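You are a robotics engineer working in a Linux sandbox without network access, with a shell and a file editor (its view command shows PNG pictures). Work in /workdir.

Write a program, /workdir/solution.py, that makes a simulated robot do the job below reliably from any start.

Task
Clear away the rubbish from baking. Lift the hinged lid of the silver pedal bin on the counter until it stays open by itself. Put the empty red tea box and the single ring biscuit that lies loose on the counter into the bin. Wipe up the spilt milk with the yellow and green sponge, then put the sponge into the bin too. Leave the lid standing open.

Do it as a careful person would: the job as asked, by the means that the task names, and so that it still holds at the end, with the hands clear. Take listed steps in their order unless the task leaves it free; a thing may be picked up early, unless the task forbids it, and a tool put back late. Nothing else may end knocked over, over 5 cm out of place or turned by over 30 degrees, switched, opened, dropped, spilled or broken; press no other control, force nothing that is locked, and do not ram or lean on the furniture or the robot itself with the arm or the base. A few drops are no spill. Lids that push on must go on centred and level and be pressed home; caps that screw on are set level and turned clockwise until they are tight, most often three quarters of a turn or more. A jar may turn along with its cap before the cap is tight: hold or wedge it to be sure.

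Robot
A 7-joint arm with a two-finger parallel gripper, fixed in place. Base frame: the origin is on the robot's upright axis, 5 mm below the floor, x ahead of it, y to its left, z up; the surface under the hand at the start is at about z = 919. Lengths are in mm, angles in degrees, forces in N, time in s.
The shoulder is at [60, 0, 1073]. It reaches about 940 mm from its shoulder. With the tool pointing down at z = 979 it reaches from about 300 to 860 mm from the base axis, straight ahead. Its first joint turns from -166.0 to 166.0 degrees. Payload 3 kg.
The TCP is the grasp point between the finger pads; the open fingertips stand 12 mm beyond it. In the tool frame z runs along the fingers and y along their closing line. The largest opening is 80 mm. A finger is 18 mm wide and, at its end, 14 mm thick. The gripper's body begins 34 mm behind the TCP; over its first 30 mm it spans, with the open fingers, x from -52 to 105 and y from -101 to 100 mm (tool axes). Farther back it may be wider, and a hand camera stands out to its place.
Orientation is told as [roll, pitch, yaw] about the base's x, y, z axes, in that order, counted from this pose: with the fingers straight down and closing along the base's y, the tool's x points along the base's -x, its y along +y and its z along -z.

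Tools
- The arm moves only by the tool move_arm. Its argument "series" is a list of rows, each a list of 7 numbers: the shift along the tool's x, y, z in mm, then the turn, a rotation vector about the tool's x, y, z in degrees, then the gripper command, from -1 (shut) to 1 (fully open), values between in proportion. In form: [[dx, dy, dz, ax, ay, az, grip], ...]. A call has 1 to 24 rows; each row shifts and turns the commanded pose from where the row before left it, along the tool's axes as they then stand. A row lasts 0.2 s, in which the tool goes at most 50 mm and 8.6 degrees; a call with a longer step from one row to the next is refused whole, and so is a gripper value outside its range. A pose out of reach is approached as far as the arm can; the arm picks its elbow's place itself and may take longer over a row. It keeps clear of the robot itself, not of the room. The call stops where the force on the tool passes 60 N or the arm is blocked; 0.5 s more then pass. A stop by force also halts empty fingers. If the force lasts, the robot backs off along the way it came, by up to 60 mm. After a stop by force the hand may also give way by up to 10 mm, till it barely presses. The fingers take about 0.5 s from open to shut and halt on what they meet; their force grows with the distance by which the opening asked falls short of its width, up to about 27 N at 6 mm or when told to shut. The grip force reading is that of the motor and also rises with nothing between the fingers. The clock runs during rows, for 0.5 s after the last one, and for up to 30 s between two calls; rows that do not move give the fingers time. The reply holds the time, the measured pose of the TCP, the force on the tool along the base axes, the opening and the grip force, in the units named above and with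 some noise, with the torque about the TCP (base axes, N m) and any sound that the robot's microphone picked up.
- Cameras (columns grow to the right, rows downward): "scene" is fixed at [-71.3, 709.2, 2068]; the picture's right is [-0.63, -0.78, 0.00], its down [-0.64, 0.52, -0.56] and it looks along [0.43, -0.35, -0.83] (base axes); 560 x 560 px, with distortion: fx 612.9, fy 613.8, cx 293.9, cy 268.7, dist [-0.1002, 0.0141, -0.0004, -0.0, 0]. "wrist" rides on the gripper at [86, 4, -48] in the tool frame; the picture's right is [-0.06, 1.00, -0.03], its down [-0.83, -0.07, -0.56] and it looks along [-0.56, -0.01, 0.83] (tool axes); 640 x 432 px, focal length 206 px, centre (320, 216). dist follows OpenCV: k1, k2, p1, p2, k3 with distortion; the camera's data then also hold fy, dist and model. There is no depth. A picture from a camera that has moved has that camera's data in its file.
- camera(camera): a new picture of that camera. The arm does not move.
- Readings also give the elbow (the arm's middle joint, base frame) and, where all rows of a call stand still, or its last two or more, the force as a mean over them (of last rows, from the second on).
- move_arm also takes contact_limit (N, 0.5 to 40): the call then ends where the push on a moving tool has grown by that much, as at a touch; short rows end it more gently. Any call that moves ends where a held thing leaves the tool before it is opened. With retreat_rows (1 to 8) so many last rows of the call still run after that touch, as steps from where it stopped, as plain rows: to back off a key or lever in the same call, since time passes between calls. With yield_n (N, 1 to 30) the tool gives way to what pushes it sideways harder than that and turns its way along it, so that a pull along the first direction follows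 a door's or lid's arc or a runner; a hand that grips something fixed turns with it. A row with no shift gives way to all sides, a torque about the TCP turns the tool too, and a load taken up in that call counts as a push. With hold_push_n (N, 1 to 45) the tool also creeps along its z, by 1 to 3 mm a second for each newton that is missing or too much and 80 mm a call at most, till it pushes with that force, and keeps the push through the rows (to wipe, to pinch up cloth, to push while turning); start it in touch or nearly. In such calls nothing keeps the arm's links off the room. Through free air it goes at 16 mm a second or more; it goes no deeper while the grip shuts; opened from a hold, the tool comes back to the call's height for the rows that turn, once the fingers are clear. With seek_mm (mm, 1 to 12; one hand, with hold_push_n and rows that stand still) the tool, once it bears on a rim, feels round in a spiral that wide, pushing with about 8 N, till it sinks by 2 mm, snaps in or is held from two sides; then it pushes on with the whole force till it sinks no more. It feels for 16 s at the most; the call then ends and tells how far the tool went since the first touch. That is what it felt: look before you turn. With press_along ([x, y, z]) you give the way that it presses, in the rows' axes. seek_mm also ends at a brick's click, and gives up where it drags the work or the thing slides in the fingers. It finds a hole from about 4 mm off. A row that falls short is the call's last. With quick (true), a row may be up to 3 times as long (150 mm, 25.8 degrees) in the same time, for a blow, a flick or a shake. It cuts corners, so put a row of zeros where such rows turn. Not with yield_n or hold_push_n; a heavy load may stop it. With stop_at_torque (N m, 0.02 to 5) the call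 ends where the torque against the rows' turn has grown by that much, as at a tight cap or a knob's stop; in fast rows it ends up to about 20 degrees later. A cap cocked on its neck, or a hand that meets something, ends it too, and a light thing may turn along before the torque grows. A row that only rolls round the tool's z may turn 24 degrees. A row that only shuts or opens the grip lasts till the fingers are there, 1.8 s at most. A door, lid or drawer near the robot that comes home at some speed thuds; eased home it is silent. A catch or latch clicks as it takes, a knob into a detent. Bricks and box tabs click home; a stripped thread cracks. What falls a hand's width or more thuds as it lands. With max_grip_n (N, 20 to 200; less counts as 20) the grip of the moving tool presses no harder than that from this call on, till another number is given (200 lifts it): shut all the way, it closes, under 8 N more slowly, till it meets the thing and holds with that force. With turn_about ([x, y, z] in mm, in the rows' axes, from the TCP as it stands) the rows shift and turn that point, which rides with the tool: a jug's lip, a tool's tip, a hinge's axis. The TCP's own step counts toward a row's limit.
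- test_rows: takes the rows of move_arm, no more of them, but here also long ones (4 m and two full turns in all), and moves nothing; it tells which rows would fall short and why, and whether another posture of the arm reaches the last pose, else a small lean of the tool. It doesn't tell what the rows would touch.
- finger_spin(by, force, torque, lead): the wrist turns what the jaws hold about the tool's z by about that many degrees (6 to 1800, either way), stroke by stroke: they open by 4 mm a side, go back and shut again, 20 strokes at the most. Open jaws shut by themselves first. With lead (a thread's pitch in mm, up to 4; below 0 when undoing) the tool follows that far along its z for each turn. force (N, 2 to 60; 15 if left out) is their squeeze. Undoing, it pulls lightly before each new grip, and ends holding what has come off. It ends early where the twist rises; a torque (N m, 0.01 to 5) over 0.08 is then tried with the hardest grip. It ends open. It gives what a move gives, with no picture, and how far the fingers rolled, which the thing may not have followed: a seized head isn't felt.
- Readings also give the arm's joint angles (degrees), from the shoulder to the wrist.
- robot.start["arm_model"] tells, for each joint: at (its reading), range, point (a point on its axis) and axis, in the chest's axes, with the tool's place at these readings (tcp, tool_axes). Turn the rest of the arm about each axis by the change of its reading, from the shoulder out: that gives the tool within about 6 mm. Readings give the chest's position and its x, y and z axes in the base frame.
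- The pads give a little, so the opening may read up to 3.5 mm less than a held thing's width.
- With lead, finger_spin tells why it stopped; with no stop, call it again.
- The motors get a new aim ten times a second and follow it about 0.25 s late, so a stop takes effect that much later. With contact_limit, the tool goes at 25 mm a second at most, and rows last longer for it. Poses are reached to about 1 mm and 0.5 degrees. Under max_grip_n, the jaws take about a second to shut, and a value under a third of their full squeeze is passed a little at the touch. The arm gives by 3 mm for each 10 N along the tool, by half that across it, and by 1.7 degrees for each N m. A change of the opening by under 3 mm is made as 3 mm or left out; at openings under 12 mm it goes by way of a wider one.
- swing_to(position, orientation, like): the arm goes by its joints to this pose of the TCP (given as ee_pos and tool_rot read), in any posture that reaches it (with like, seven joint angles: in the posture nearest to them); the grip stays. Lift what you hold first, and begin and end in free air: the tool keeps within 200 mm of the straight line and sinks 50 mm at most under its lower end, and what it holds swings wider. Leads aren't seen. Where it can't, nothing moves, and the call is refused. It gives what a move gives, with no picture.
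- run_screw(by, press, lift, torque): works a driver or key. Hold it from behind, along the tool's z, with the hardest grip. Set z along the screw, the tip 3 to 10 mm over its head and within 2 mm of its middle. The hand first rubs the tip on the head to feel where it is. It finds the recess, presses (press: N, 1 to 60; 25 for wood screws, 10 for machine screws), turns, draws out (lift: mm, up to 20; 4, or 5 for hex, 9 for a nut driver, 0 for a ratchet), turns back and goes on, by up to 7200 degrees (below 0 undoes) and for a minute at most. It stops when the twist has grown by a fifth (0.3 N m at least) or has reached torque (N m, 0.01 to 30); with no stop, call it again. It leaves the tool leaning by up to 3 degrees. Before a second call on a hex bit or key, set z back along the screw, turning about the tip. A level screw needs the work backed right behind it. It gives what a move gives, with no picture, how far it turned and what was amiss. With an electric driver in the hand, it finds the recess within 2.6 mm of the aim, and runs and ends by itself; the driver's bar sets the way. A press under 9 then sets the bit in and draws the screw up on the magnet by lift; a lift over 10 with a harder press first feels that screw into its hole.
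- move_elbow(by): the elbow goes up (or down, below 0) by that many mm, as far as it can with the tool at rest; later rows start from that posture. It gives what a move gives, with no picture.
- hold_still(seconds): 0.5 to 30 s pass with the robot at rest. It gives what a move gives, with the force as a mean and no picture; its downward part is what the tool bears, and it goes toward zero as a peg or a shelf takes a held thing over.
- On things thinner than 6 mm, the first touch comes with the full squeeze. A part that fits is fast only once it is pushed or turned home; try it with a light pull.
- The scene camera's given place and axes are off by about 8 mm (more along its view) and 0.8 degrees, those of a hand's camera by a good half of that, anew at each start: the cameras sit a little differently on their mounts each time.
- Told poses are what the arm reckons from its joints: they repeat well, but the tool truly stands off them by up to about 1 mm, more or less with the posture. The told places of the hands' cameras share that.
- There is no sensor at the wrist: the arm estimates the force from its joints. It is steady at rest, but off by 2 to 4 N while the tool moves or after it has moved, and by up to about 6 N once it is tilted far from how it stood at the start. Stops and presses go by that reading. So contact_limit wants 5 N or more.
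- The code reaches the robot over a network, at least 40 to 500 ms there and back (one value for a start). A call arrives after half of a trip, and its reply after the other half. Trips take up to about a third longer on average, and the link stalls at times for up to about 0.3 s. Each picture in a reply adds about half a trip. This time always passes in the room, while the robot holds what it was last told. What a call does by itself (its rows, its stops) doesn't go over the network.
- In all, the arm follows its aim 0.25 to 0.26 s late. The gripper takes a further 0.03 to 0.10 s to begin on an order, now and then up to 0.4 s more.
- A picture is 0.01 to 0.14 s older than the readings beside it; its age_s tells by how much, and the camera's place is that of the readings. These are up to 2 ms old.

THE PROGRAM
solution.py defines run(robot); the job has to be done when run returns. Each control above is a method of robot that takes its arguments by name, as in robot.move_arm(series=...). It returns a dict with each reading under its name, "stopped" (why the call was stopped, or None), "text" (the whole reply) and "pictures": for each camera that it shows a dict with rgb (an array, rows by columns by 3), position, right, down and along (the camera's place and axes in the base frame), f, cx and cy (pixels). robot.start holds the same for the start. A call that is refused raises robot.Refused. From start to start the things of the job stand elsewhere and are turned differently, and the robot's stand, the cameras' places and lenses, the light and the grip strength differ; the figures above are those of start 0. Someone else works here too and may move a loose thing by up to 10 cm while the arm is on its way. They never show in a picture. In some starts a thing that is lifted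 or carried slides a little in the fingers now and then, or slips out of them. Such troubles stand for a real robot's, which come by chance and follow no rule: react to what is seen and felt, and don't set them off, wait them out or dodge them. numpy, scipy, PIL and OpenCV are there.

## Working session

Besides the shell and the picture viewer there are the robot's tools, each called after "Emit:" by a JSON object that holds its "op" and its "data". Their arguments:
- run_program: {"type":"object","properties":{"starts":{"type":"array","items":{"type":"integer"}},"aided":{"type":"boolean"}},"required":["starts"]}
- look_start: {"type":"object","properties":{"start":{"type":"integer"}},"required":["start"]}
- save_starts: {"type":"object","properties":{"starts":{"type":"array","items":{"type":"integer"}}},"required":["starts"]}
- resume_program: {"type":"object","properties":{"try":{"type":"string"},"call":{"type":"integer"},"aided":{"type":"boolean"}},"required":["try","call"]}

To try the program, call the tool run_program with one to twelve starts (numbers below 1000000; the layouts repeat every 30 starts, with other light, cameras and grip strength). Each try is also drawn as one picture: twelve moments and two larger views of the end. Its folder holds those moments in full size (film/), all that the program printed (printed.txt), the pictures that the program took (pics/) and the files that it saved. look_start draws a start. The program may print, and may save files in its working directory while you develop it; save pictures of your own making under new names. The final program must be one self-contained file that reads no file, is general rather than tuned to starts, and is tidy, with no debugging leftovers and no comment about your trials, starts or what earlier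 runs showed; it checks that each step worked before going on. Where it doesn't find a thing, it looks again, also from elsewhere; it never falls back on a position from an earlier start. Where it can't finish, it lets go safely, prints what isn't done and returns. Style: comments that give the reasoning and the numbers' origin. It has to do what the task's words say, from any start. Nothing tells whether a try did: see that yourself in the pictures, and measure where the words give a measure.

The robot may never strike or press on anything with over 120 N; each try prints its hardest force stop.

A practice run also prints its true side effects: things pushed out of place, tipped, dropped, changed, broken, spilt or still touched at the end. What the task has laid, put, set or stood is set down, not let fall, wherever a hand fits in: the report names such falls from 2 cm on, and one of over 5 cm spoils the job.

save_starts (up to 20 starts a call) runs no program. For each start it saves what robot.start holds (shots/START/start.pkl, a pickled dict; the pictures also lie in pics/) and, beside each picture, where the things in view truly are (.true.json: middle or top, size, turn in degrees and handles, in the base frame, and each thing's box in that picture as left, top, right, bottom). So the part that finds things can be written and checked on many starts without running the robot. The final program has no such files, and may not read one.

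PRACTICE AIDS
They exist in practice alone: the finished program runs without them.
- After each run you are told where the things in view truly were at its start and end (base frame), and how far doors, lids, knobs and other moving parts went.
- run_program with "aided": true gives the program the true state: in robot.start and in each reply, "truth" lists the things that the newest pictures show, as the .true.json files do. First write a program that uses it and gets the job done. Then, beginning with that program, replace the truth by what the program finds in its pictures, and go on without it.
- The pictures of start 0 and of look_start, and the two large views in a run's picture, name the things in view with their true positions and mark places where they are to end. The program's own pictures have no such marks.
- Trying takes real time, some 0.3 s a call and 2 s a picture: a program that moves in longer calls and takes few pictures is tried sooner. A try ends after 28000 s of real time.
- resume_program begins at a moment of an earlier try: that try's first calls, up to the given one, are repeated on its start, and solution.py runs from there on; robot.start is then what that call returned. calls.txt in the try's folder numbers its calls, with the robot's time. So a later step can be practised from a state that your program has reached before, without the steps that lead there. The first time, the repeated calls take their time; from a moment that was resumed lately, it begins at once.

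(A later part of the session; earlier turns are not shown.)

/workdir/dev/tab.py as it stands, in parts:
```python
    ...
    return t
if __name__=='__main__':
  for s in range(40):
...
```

View /workdir/view/scene0.png

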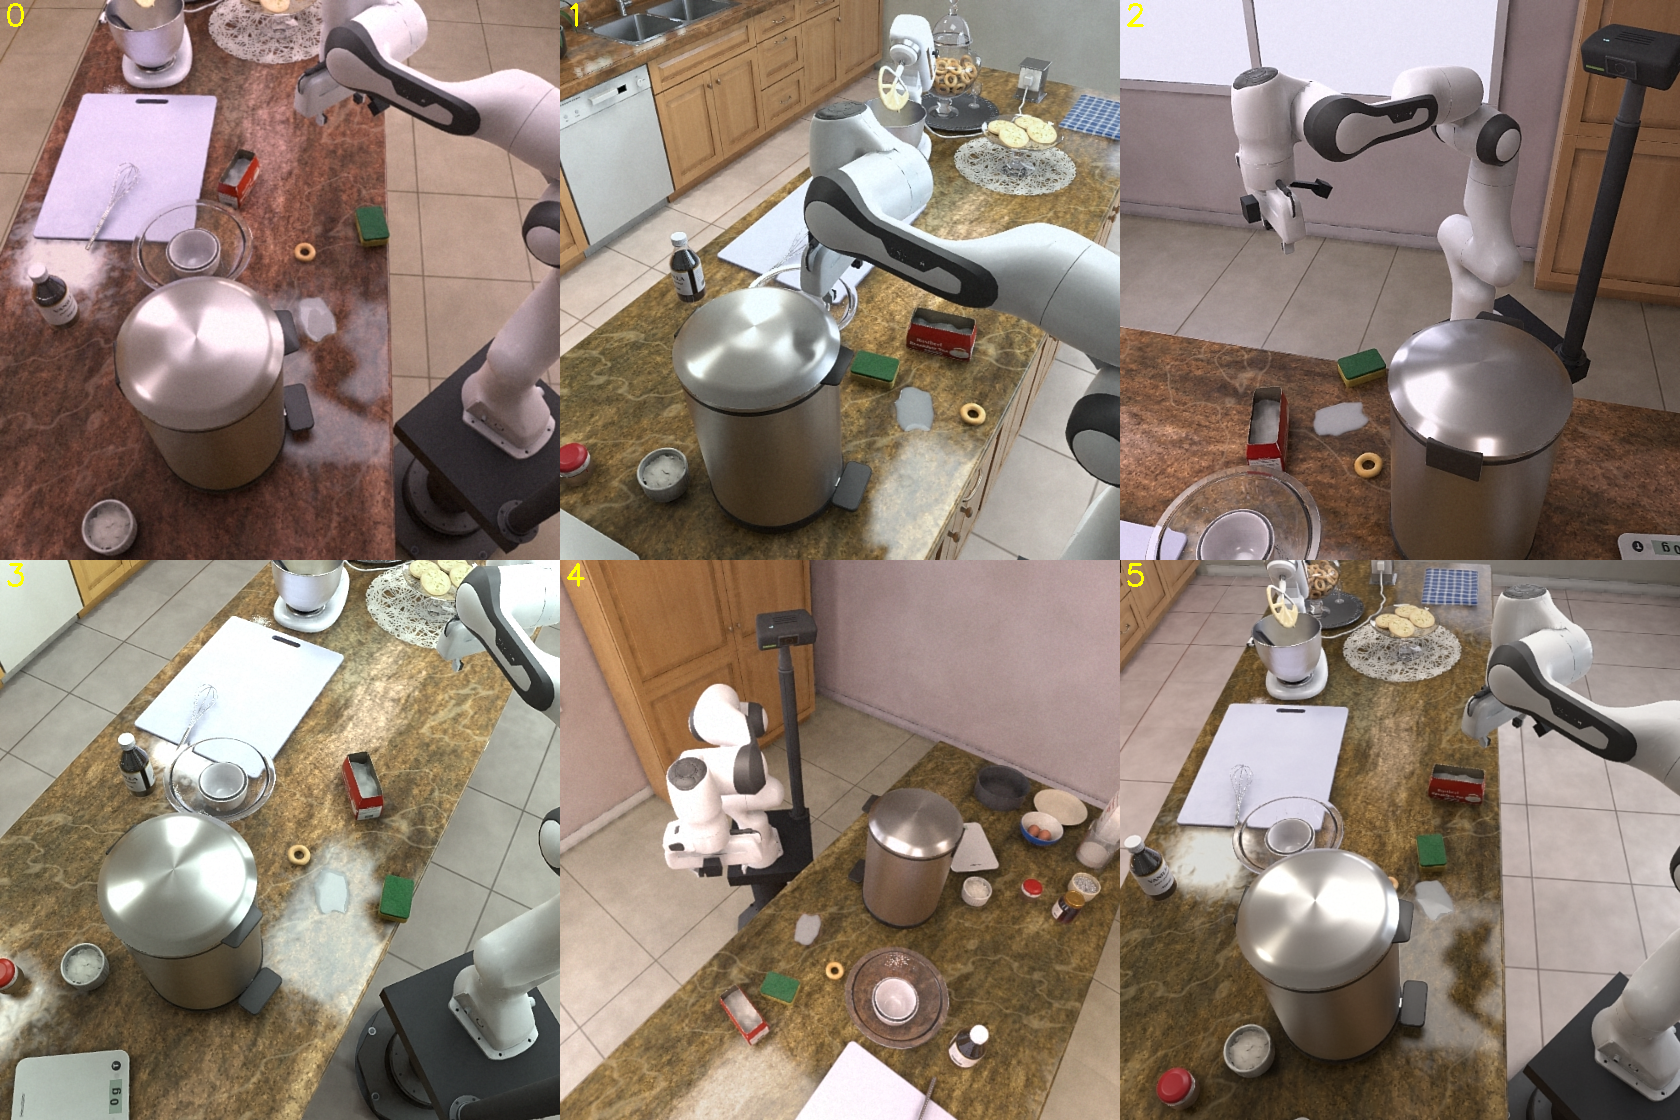

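View /workdir/view/scene6.png

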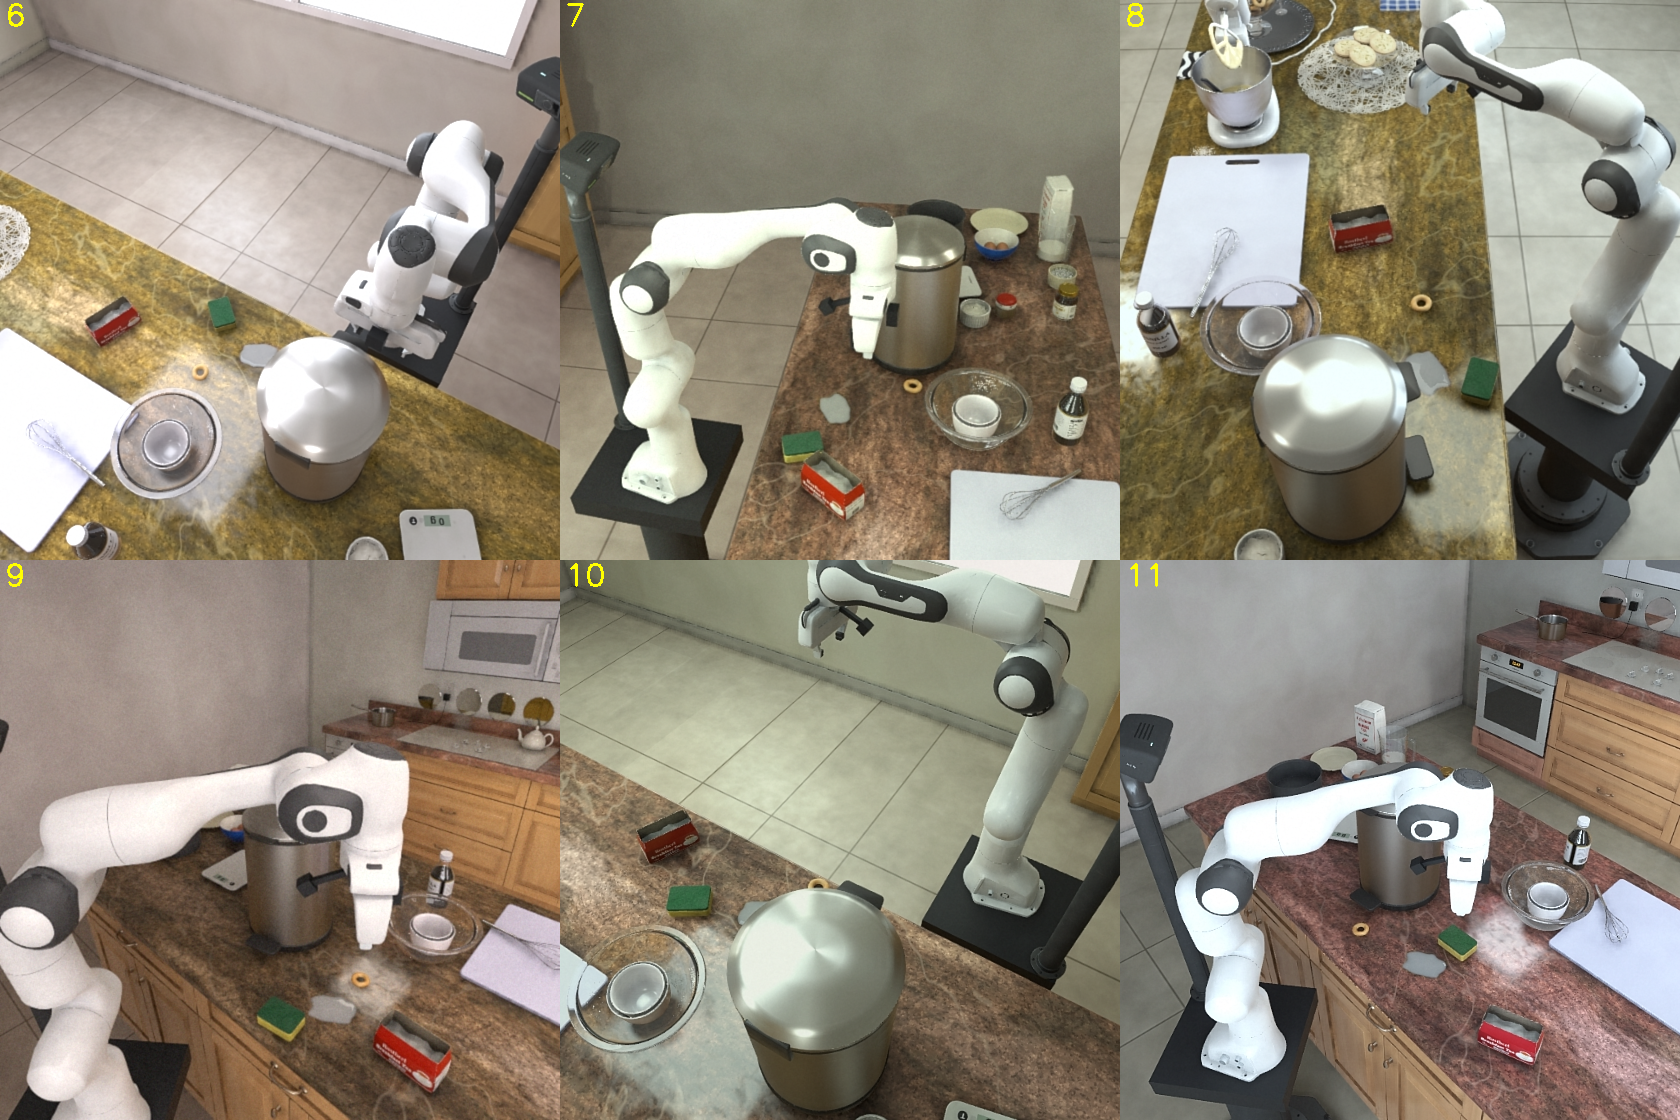

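View /workdir/view/wrist0.png

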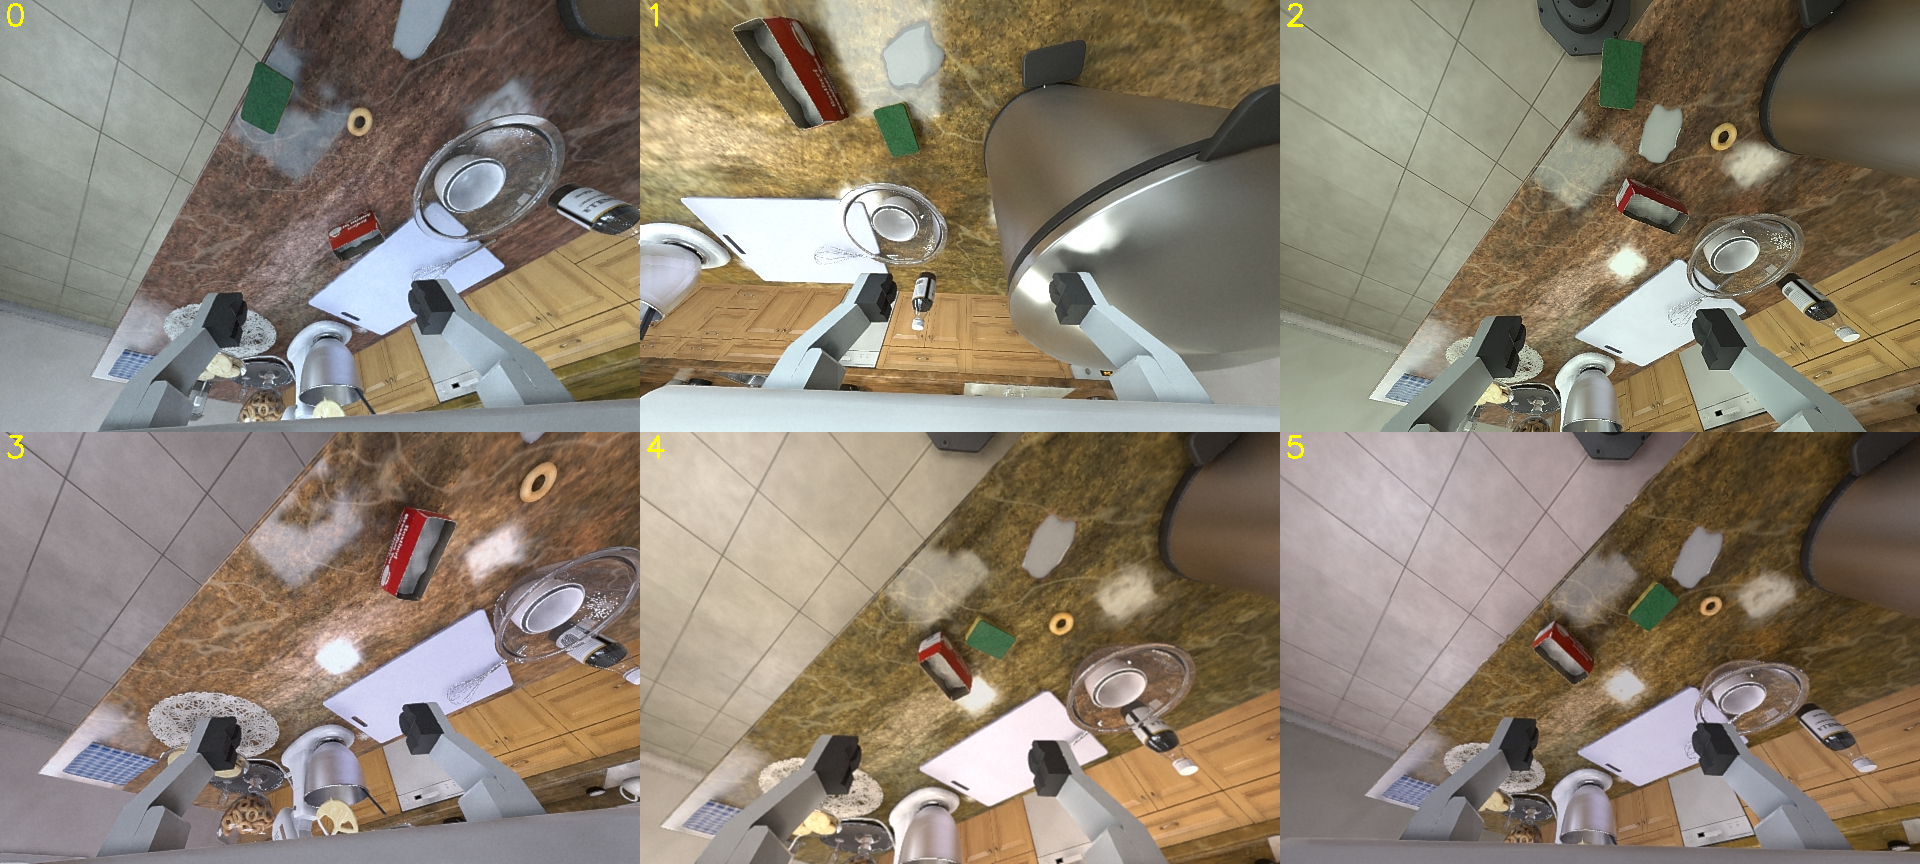

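View /workdir/view/scene12.png

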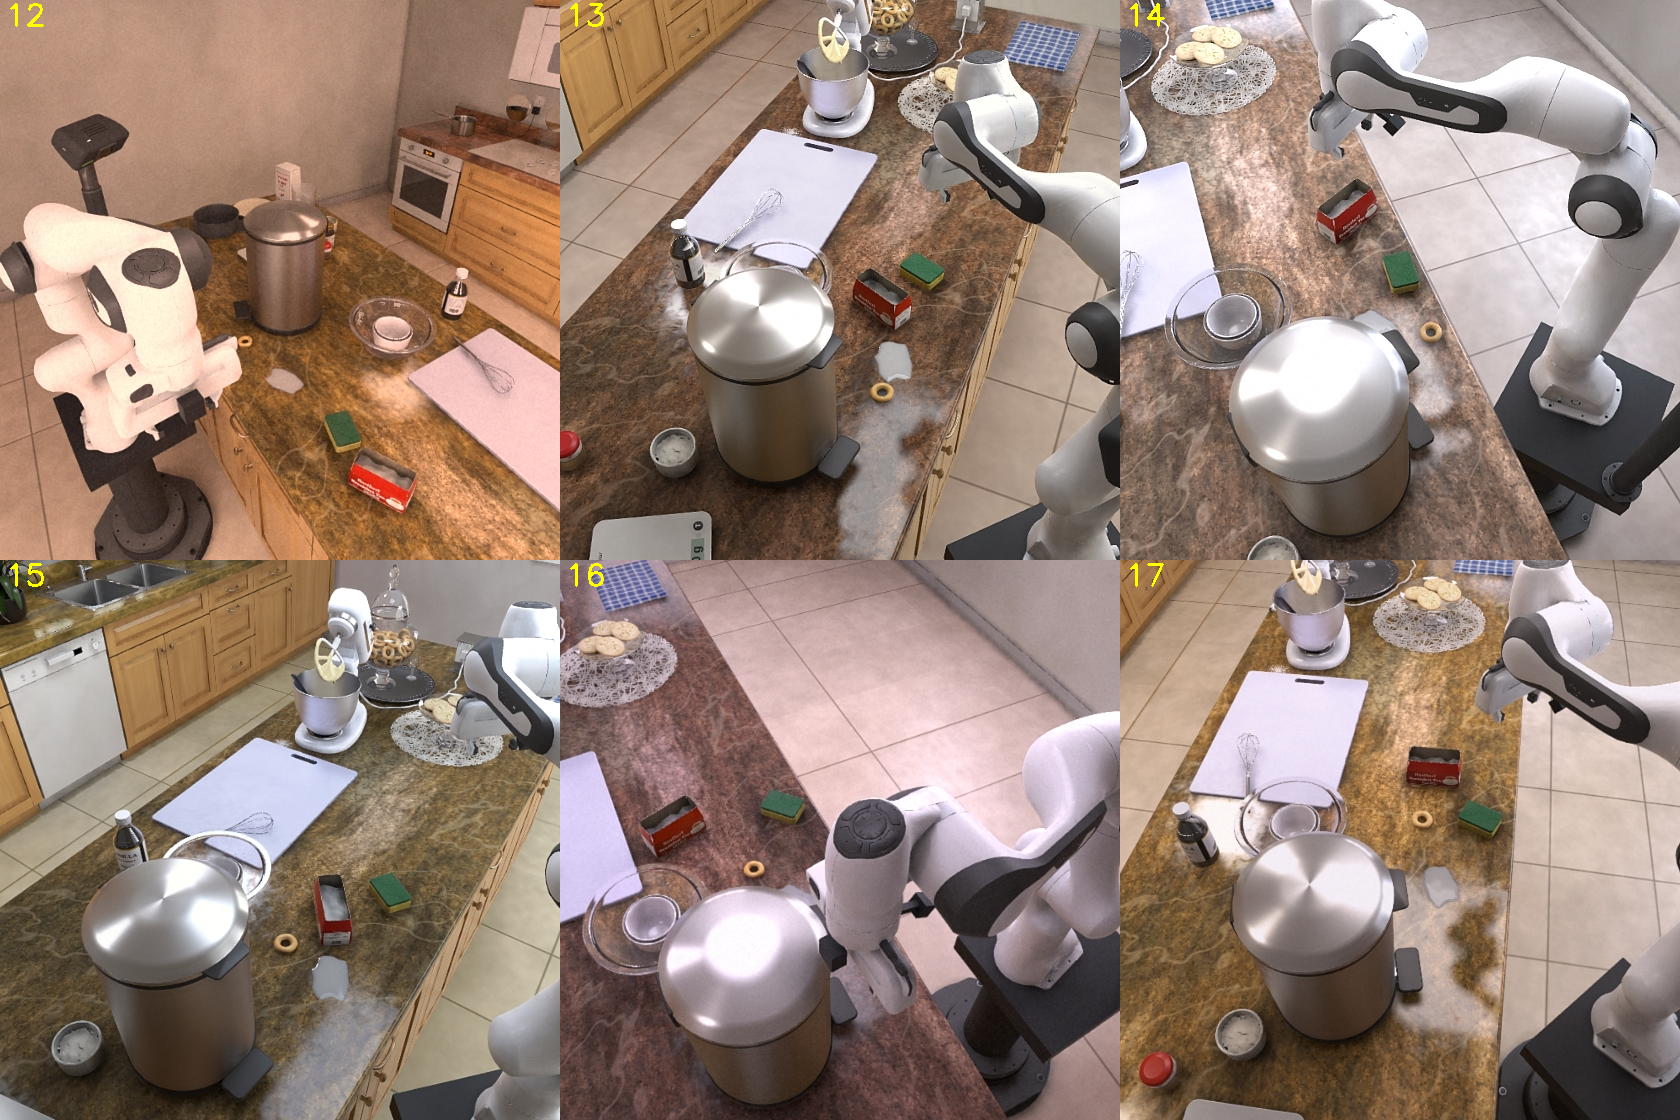

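View /workdir/view/scene18.png

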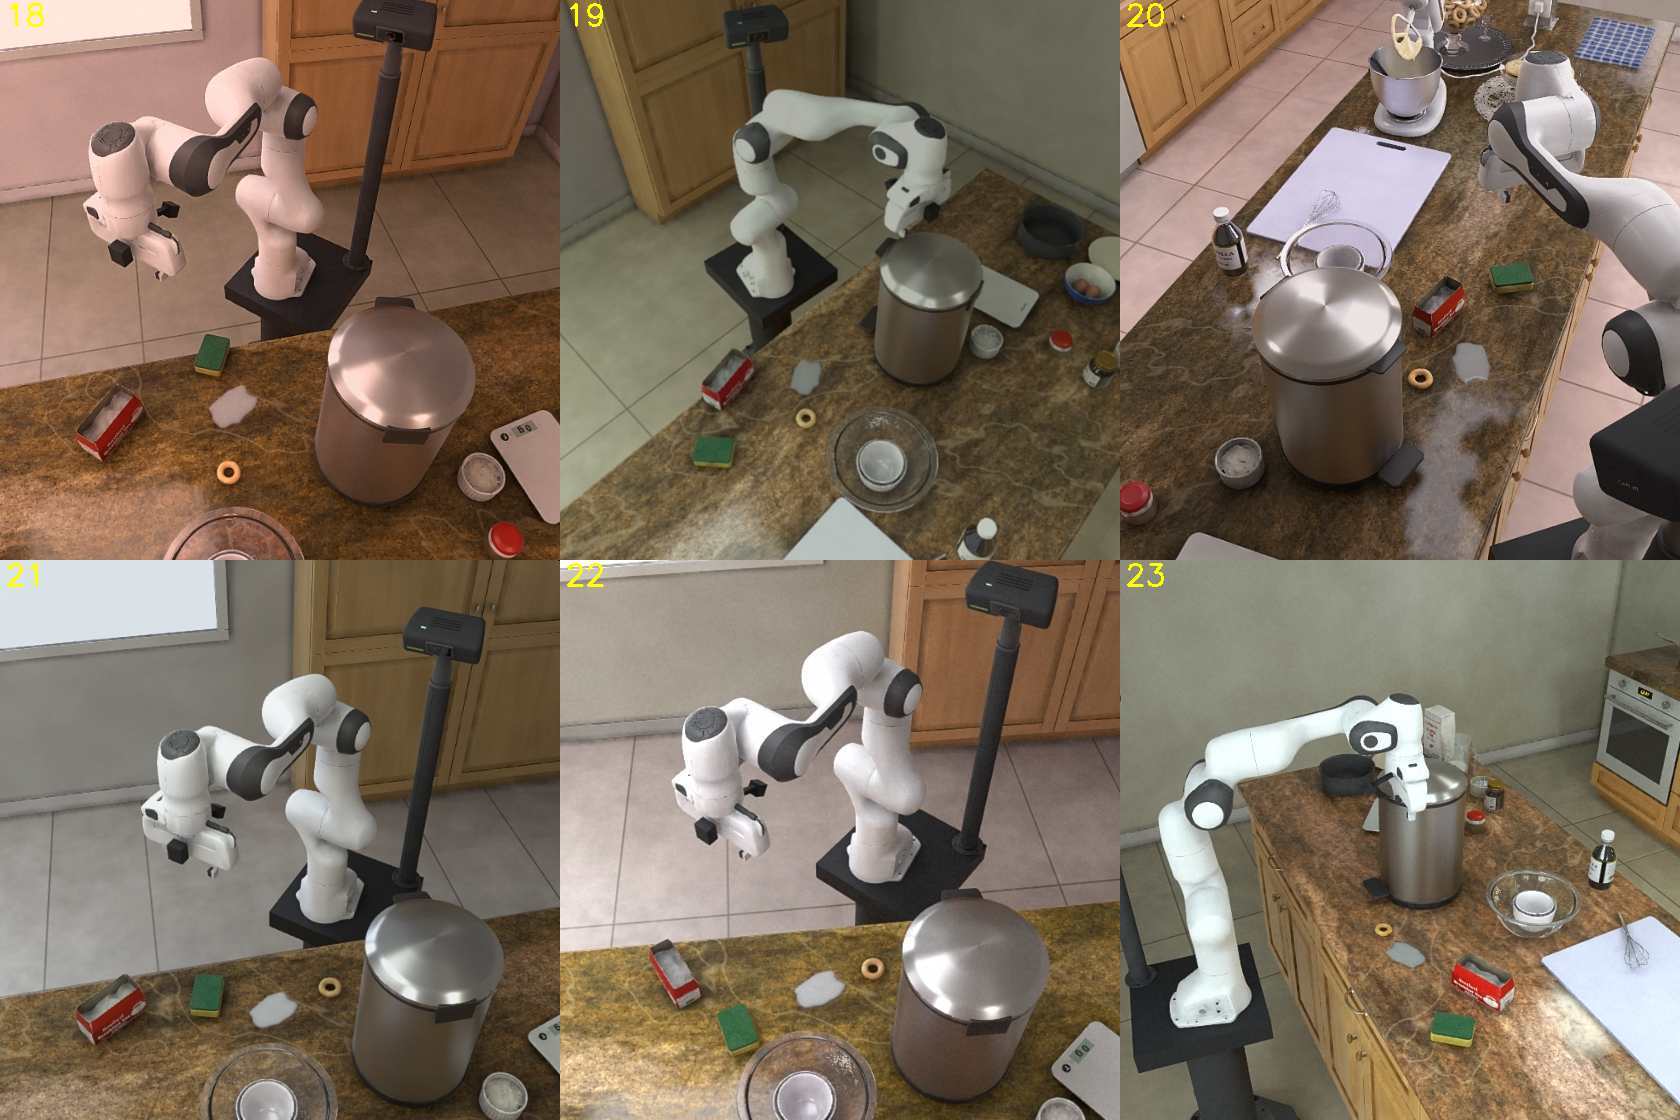

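View /workdir/view/scene24.png

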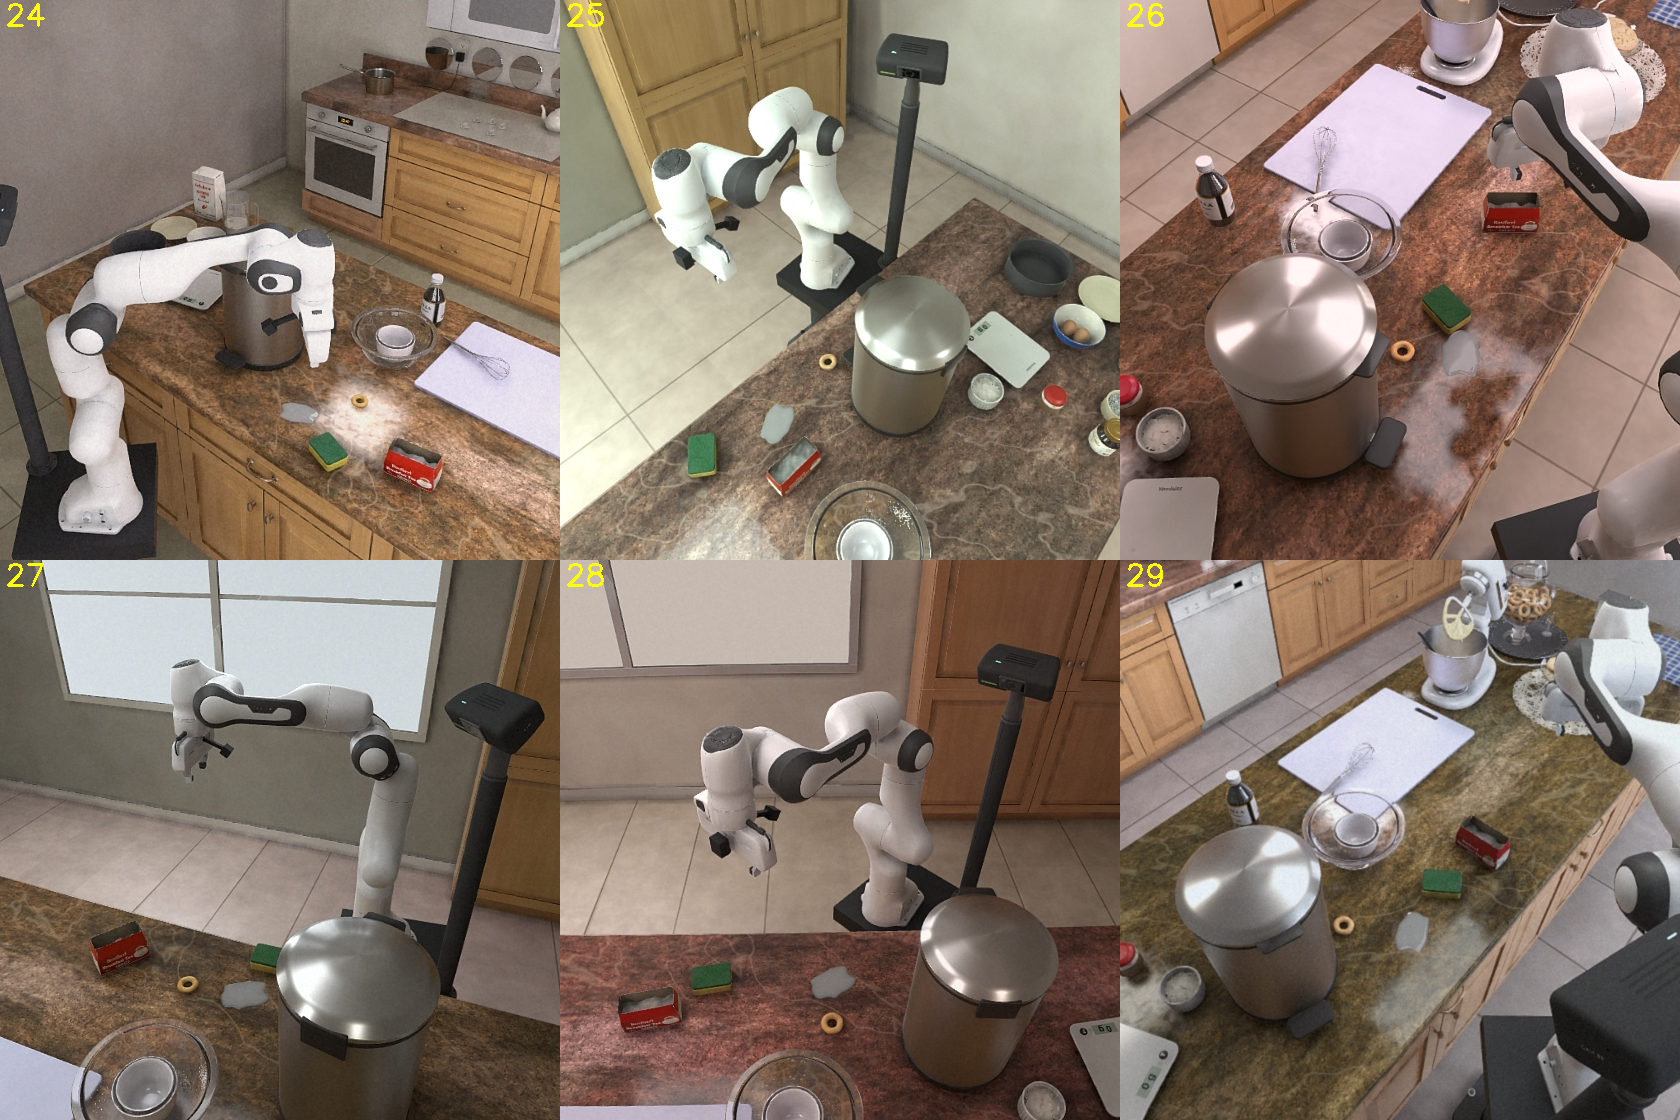

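```bash
cd /workdir; cat > dev/lib0.py <<'E'
import numpy as np, cv2, time, pickle
from scipy.spatial.transform import Rotation as Rot
DOWN=np.diag([-1.,1.,-1.]); UP=np.array([0,0,1.]); SH=np.array([60.,0,1073])
def unit(v): v=np.asarray(v,float); return v/np.linalg.norm(v)
def turn(axis,deg): return Rot.from_rotvec(unit(axis)*np.radians(deg)).as_matrix()
def heading(deg): return np.array([np.cos(np.radians(deg)),np.sin(np.radians(deg)),0])
def az(v): return np.degrees(np.arctan2(v[1],v[0]))
def att(yaw,lean=0,toward=None):
    toward=yaw if toward is None else toward
    return turn(heading(toward-90),lean)@turn(UP,yaw)@DOWN
class Arm:
    def __init__(s,robot):
        s.r=robot; s.grip=1. if robot.start['gripper_width']>78 else -1.; s.take(robot.start); s.shots=[]
    def take(s,o):
        s.o=o; s.p=np.array(o['ee_pos'],float); s.R=Rot.from_euler('xyz',o['tool_rot'],degrees=True).as_matrix()@DOWN; return o
    def log(s,tag=''):
        o=s.o; print(tag,'t',o['time'],o['ee_pos'],o['tool_rot'],'F',o['wrist_force'],'w',o['gripper_width'],o['grasp_force'],'q',o['joint angles'],o['stopped'],list(o['pictures']))
    def path(s,poses,step=40,ang=8,**kw):
        p,R=s.p,s.R; rows=[]
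        for q,Q in poses:
            q=np.array(q,float); rv=Rot.from_matrix(R.T@Q).as_rotvec(degrees=True)
            n=max(1,int(np.ceil(max(np.linalg.norm(q-p)/step,np.linalg.norm(rv)/ang)))); d=(q-p)/n; D=Rot.from_rotvec(rv/n,degrees=True).as_matrix()
            for i in range(n):
                rows.append([*map(float,R.T@d),*map(float,rv/n),s.grip]); R=R@D
            p=q
        for i in range(0,len(rows),24):
            o=s.take(s.r.move_arm(series=rows[i:i+24],**kw))
            if o['stopped']: print(o['text']); break
        s.log('mv err %s'%np.round(s.p-p,1)); return o
    def go(s,p,R=None,**kw): return s.path([(p,s.R if R is None else R)],**kw)
    def jaws(s,w,**kw):
        s.grip=w/40-1; s.take(s.r.move_arm(series=[[0]*6+[s.grip]],**kw)); s.log('jaws')
    def pic(s,c='wrist'):
        o=s.r.camera(camera=c); P=dict(o['pictures'][c]); P['tcp']=s.p; P['R']=s.R; P['truth']=o.get('truth'); s.shots.append(P); pickle.dump(s.shots,open('shots.pkl','wb')); return o
def things(o):
    t=o.get('truth') or []
    if isinstance(t,dict): t=t.get('things',t)
    return {x['name']:x for x in t}
E
cat dev/lib0.py > solution.py; cat >> solution.py <<'E'
def run(robot):
    import os; print(os.getcwd(),[m for m in dir(robot) if not m.startswith('_')]); print(robot.start['truth'])
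    a=Arm(robot); T=things(robot.start); L=T['pedal bin lid']; c=np.array(L['centre']); h=np.array(L['handles'][0]); pv=np.array(L['pivot'])
    f=unit((pv-h)*[1,1,0]); fa=az(f)
    o=a.go([a.p[0],a.p[1],1420]); print(o['text'],list(o))
    b=az(c-SH)
    for d in(-50,-25,0):
        a.go(SH+heading(b+d)*430+UP*350,att(b+d,-15)); o=a.pic()
    print(o['text'],list(o))
    a.jaws(0)
    a.go(h-f*70+UP*40,att(fa,20)); a.pic()
    a.go(h-f*50-UP*10,att(fa,45)); a.pic(); a.pic('scene')
    a.go(h-f*50-UP*25,att(fa,60)); a.pic(); a.pic('scene')
    s=np.cross(f,UP)
    a.go(h-f*40+s*70+UP*40,att(fa+60,45)); a.pic(); a.pic('scene')
    print(robot.test_rows(series=[[0,0,500,0,0,0,-1]]))
E
```

```text
(no output)
```

Emit:
{"op": "run_program", "data": {"starts": [0], "aided": true}}

```text
start 0: the program ran to its end; ended at 14 s after 20 calls; force stops 0; side effects: sponge was laid on the spill, not wiped over it; picture: runs/003_start0/film.png
truly, at the start (base frame, mm): pedal bin lid middle [335.0, 554.0, 1282.0], turned to -0.0 degrees (shut 0.0, open 94.0); ring biscuit middle [559.0, 159.0, 926.0], turned 114.0 degrees; pedal bin middle [335.0, 554.0, 1092.0], turned -27.0 degrees; tea box middle [819.0, 157.0, 957.0], turned 119.0 degrees; sponge middle [512.0, -10.0, 936.0]
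truly, at the end (base frame, mm): pedal bin lid middle [335.0, 554.0, 1282.0], turned to -0.0 degrees (shut 0.0, open 94.0); ring biscuit middle [559.0, 159.0, 926.0], turned 114.0 degrees; pedal bin middle [335.0, 554.0, 1092.0], turned -27.0 degrees; tea box middle [819.0, 157.0, 957.0], turned 119.0 degrees; sponge middle [512.0, -10.0, 936.0]; pedal middle [268.0, 420.0, 958.0], turned to -0.0 degrees (shut 0.0, open 6.0)
truly, parts that move: pedal bin lid turns from 0 (shut) to 94 (open) degrees: -0 at the start, -0 to -0 on the way, -0 at the end; pedal turns from 0 (shut) to 6 (open) degrees: -0 at the start, -0 to -0 on the way, -0 at the end
llow a turn about the tool's z of", 'chest position', 'chest axes', 'truth', 'pictures']
mv err [-0.  -0.1  0.7] t 2.3 [477.9, 101.0, 1423.7] [0.0, 15.0, 13.5] F [2.0, -0.1, 1.1] w 80.0 0.0 q [9.9, 4.8, 4.1, 54.8, -0.3, 135.4, 0.4] None []
mv err [-0.5  0.7 -0.5] t 3.9 [395.6, 269.0, 1422.5] [-0.1, 15.1, 38.7] F [1.8, 0.3, -0.1] w 80.0 0.0 q [23.7, 4.9, 17.0, 55.1, -1.5, 135.3, 1.2] None []
mv err [-0.2 -0.1  0.2] t 5.6 [251.0, 385.1, 1423.2] [0.0, 15.1, 63.4] F [1.4, -0.6, 1.3] w 80.0 0.0 q [37.4, 5.5, 29.7, 54.8, -2.4, 135.4, 2.5] None []
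taken ['stopped', 'text', 'taken', 'truth', 'pictures']
jaws t 6.8 [251.2, 384.5, 1424.2] [0.2, 15.0, 63.5] F [0.6, -0.2, 1.6] w 0.0 19.9 q [37.3, 5.5, 29.7, 54.7, -2.2, 135.5, 2.4] None []
mv err [ 0.4  0.2 -0.8] t 8.4 [243.1, 369.6, 1309.2] [-0.1, -20.0, 63.7] F [0.2, -0.1, -0.5] w 0.0 19.1 q [35.1, -39.3, 18.6, 123.7, 16.2, 74.5, -13.5] None []
mv err [-1.   0.1  0.6] t 9.8 [250.6, 387.4, 1260.6] [0.0, -45.2, 63.3] F [-2.8, 0.7, 1.6] w 0.0 19.6 q [41.4, -48.4, 19.0, 147.9, 28.8, 35.5, -20.2] None []
mv err [ 1.1 -0.5  0.4] t 10.9 [252.7, 386.8, 1245.4] [-0.3, -60.1, 63.6] F [-2.3, -0.3, 1.7] w 0.0 19.9 q [51.7, -48.0, 16.5, 158.2, 38.8, 10.1, -28.2] None []
mv err [ 0.1  0.6 -1.5] t 13.3 [318.8, 365.5, 1308.5] [0.4, -45.0, 123.3] F [0.3, -0.2, 0.0] w 0.0 19.6 q [77.9, -30.6, -30.3, 119.8, 29.2, 75.5, -78.6] None []
{'stopped': None, 'text': 'every row is in reach', 'every row is in reach': '', 'truth': [{'name': 'pedal bin lid', 'centre': [335.0, 554.0, 1282.0], 'handles': [[274.0, 432.0, 1270.0]], 'moves': 'turns', 'axis': [-0.89, 0.45, 0.0], 'pivot': [391.0, 666.0, 1268.0], 'now': -0.0, 'shut_open': [0.0, 94.0]}, {'name': 'ring biscuit', 'centre': [559.0, 159.0, 926.0], 'size': [58.0, 58.0, 17.0], 'yaw': 114.0, 'tilt': 0, 'foot_top_z': [917.0, 934.0]}, {'name': 'pedal bin', 'centre': [335.0, 554.0, 1092.0], 'size': [250.0, 250.0, 345.0], 'yaw': -27.0, 'tilt': 0, 'foot_top_z': [919.0, 1264.0]}, {'name': 'tea box', 'centre': [819.0, 157.0, 957.0], 'size': [130.0, 61.0, 76.0], 'yaw': 119.0, 'tilt': 0, 'foot_top_z': [919.0, 995.0]}, {'name': 'sponge', 'centre': [512.0, -10.0, 936.0], 'corners': [[566.0, -8.0, 922.0], [489.0, 39.0, 922.0], [458.0, -12.0, 936.0], [534.0, -59.0, 948.0]], 'top_z': 951.0}, {'name': 'pedal', 'centre': [268.0, 420.0, 958.0], 'handles': [[267.0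, 418.0, 963.0]], 'moves': 'turns', 'axis': [0.89, -0.45, 0.0], 'pivot': [378.0, 639.0, 955.0], 'now': -0.0, 'shut_open': [0.0, 6.0]}], 'pictures': {}}
```

```bash
cd /workdir; ls -R runs/003_start0; cut -c1-700 runs/003_start0/printed.txt | head -24; cat runs/003_start0/calls.txt | cut -c1-150 | head -8
```

```text
runs/003_start0:
calls.txt
film
film.png
pics
printed.txt
shots.pkl
solution.py

runs/003_start0/film:
00_0s.png
01_0s.png
02_6s.png
03_6s.png
04_10s.png
05_10s.png
06_11s.png
07_11s.png
08_13s.png
09_13s.png
10_14s.png
11_14s.png

runs/003_start0/pics:
000_scene.json
000_scene.png
000_wrist.json
000_wrist.png
003_wrist.json
003_wrist.png
005_wrist.json
005_wrist.png
008_wrist.json
008_wrist.png
011_wrist.json
011_wrist.png
013_wrist.json
013_wrist.png
014_scene.json
014_scene.png
016_wrist.json
016_wrist.png
017_scene.json
017_scene.png
019_wrist.json
019_wrist.png
020_scene.json
020_scene.png
/workdir/runs/003_start0 ['Refused', 'start']
[{'name': 'pedal bin lid', 'centre': [335.0, 554.0, 1282.0], 'handles': [[274.0, 432.0, 1270.0]], 'moves': 'turns', 'axis': [-0.89, 0.45, 0.0], 'pivot': [391.0, 666.0, 1268.0], 'now': -0.0, 'shut_open': [0.0, 94.0]}, {'name': 'ring biscuit', 'centre': [559.0, 159.0, 926.0], 'size': [58.0, 58.0, 17.0], 'yaw': 114.0, 'tilt': 0, 'foot_top_z': [917.0, 934.0]}, {'name': 'pedal bin', 'centre': [335.0, 554.0, 1092.0], 'size': [250.0, 250.0, 345.0], 'yaw': -27.0, 'tilt': 0, 'foot_top_z': [919.0, 1264.0]}, {'name': 'tea box', 'centre': [819.0, 157.0, 957.0], 'size': [130.0, 61.0, 76.0], 'yaw': 119.0, 'tilt': 0, 'foot_top_z': [919.0, 995.0]}, {'name': 'sponge', 'centre': [512.0, -10.0, 936.0], 'corner
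mv err [ 0.5 -0.3 -0.5] t 1.1 [568.7, 71.8, 1419.5] [0.0, -0.1, 0.1] F [-0.2, 0.3, 0.0] w 80.0 0.0 q [7.2, 7.5, 1.1, 55.0, -0.2, 117.4, 8.1] None []
time: 1.1
ee_pos: [568.7, 71.8, 1419.5]
tool_rot: [0.0, -0.1, 0.1]
wrist_force: [-0.2, 0.3, 0.0]
torque: [-0.13, 0.19, -0.02]
gripper_width: 80.0
grasp_force: 0.0
joint angles: [7.2, 7.5, 1.1, 55.0, -0.2, 117.4, 8.1]
elbow: [181.9, 17.2, 1375.9]
joints allow a turn about the tool's z of: [110.0, -220.0]
chest position: [-0.1, -0.0, 1073.0]
chest axes: [[1.0, 0.0, -0.0001], [0.0, 1.0, 0.0], [0.0001, 0.0, 1.0]] ['stopped', 'text', 'time', 'ee_pos', 'tool_rot', 'wrist_force', 'torque', 'gripper_width', 'grasp_force', 'joint angles', 'elbow', "joints allow a turn about the tool's z of", 'chest position', 'chest axes', 'truth', 'pictures']
mv err [-0.  -0.1  0.7] t 2.3 [477.9, 101.0, 1423.7] [0.0, 15.0, 13.5] F [2.0, -0.1, 1.1] w 80.0 0.0 q [9.9, 4.8, 4.1, 54.8, -0.3, 135.4, 0.4] None []
mv err [-0.5  0.7 -0.5] t 3.9 [395.6, 269.0, 1422.5] [-0.1, 15.1, 38.7] F [1.8, 0.3, -0.1] w 80.0 0.0 q [23.7, 4.9, 17.0, 55.1, -1.5, 135.3, 1.2] None []
mv err [-0.2 -0.1  0.2] t 5.6 [251.0, 385.1, 1423.2] [0.0, 15.1, 63.4] F [1.4, -0.6, 1.3] w 80.0 0.0 q [37.4, 5.5, 29.7, 54.8, -2.4, 135.4, 2.5] None []
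taken ['stopped', 'text', 'taken', 'truth', 'pictures']
jaws t 6.8 [251.2, 384.5, 1424.2] [0.2, 15.0, 63.5] F [0.6, -0.2, 1.6] w 0.0 19.9 q [37.3, 5.5, 29.7, 54.7, -2.2, 135.5, 2.4] None []
mv err [ 0.4  0.2 -0.8] t 8.4 [243.1, 369.6, 1309.2] [-0.1, -20.0, 63.7] F [0.2, -0.1, -0.5] w 0.0 19.1 q [35.1, -39.3, 18.6, 123.7, 16.2, 74.5, -13.5] None []
mv err [-1.   0.1  0.6] t 9.8 [250.6, 387.4, 1260.6] [0.0, -45.2, 63.3] F [-2.8, 0.7, 1.6] w 0.0 19.6 q [41.4, -48.4, 19.0, 147.9, 28.8, 35.5, -20.2] None []
mv err [ 1.1 -0.5  0.4] t 10.9 [252.7, 386.8, 1245.4] [-0.3, -60.1, 63.6] F [-2.3, -0.3, 1.7] w 0.0 19.9 q [51.7, -48.0, 16.5, 158.2, 38.8, 10.1, -28.2] None []
mv err [ 0.1  0.6 -1.5] t 13.3 [318.8, 365.5, 1308.5] [0.4, -45.0, 123.3] F [0.3, -0.2, 0.0] w 0.0 19.6 q [77.9, -30.6, -30.3, 119.8, 29.2, 75.5, -78.6] None []
1 1.1 s move_arm
2 2.3 s move_arm
3 2.4 s camera
4 3.9 s move_arm
5 4.0 s camera
6 5.6 s move_arm
7 5.6 s camera
8 6.8 s move_arm
```

View /workdir/runs/003_start0/film.png

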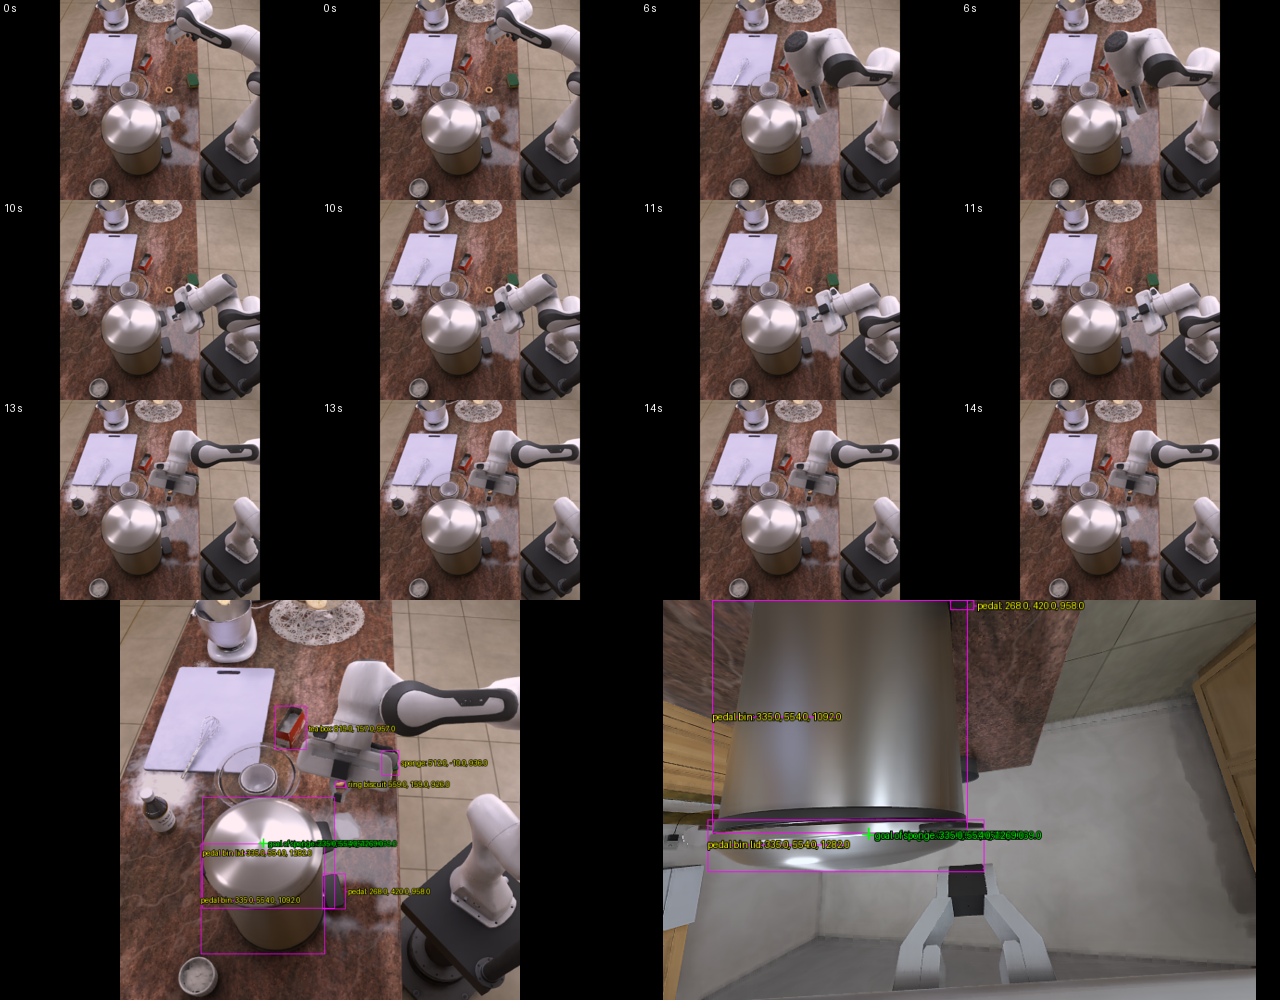

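```bash
cd /workdir; cat > dev/mont.py <<'E'
import sys,cv2,numpy as np
def mont(ims,out,cols=3,scale=1.):
    h=max(i.shape[0] for i in ims);w=max(i.shape[1] for i in ims)
    ims=[cv2.copyMakeBorder(i,0,h-i.shape[0],0,w-i.shape[1],0) for i in ims]
    cols=min(cols,len(ims))
    while len(ims)%cols: ims.append(np.zeros_like(ims[0]))
    m=np.vstack([np.hstack(ims[i:i+cols]) for i in range(0,len(ims),cols)])
    if scale!=1: m=cv2.resize(m,None,fx=scale,fy=scale,interpolation=cv2.INTER_AREA if scale<1 else cv2.INTER_CUBIC)
    cv2.imwrite(out,m)
if __name__=='__main__':
    ims=[]
    for f in sys.argv[3:]:
        im=cv2.imread(f);cv2.putText(im,f.split('/')[-3][-8:]+' '+f.split('/')[-1][:-4],(4,16),0,.55,(0,255,255),2);ims.append(im)
    mont(ims,'/workdir/view/m.png',int(sys.argv[1]),float(sys.argv[2]))
E
python3 dev/mont.py 3 1 runs/003_start0/pics/0{03,05,08,11,16,19}_wrist.png
```

```text
(no output)
```

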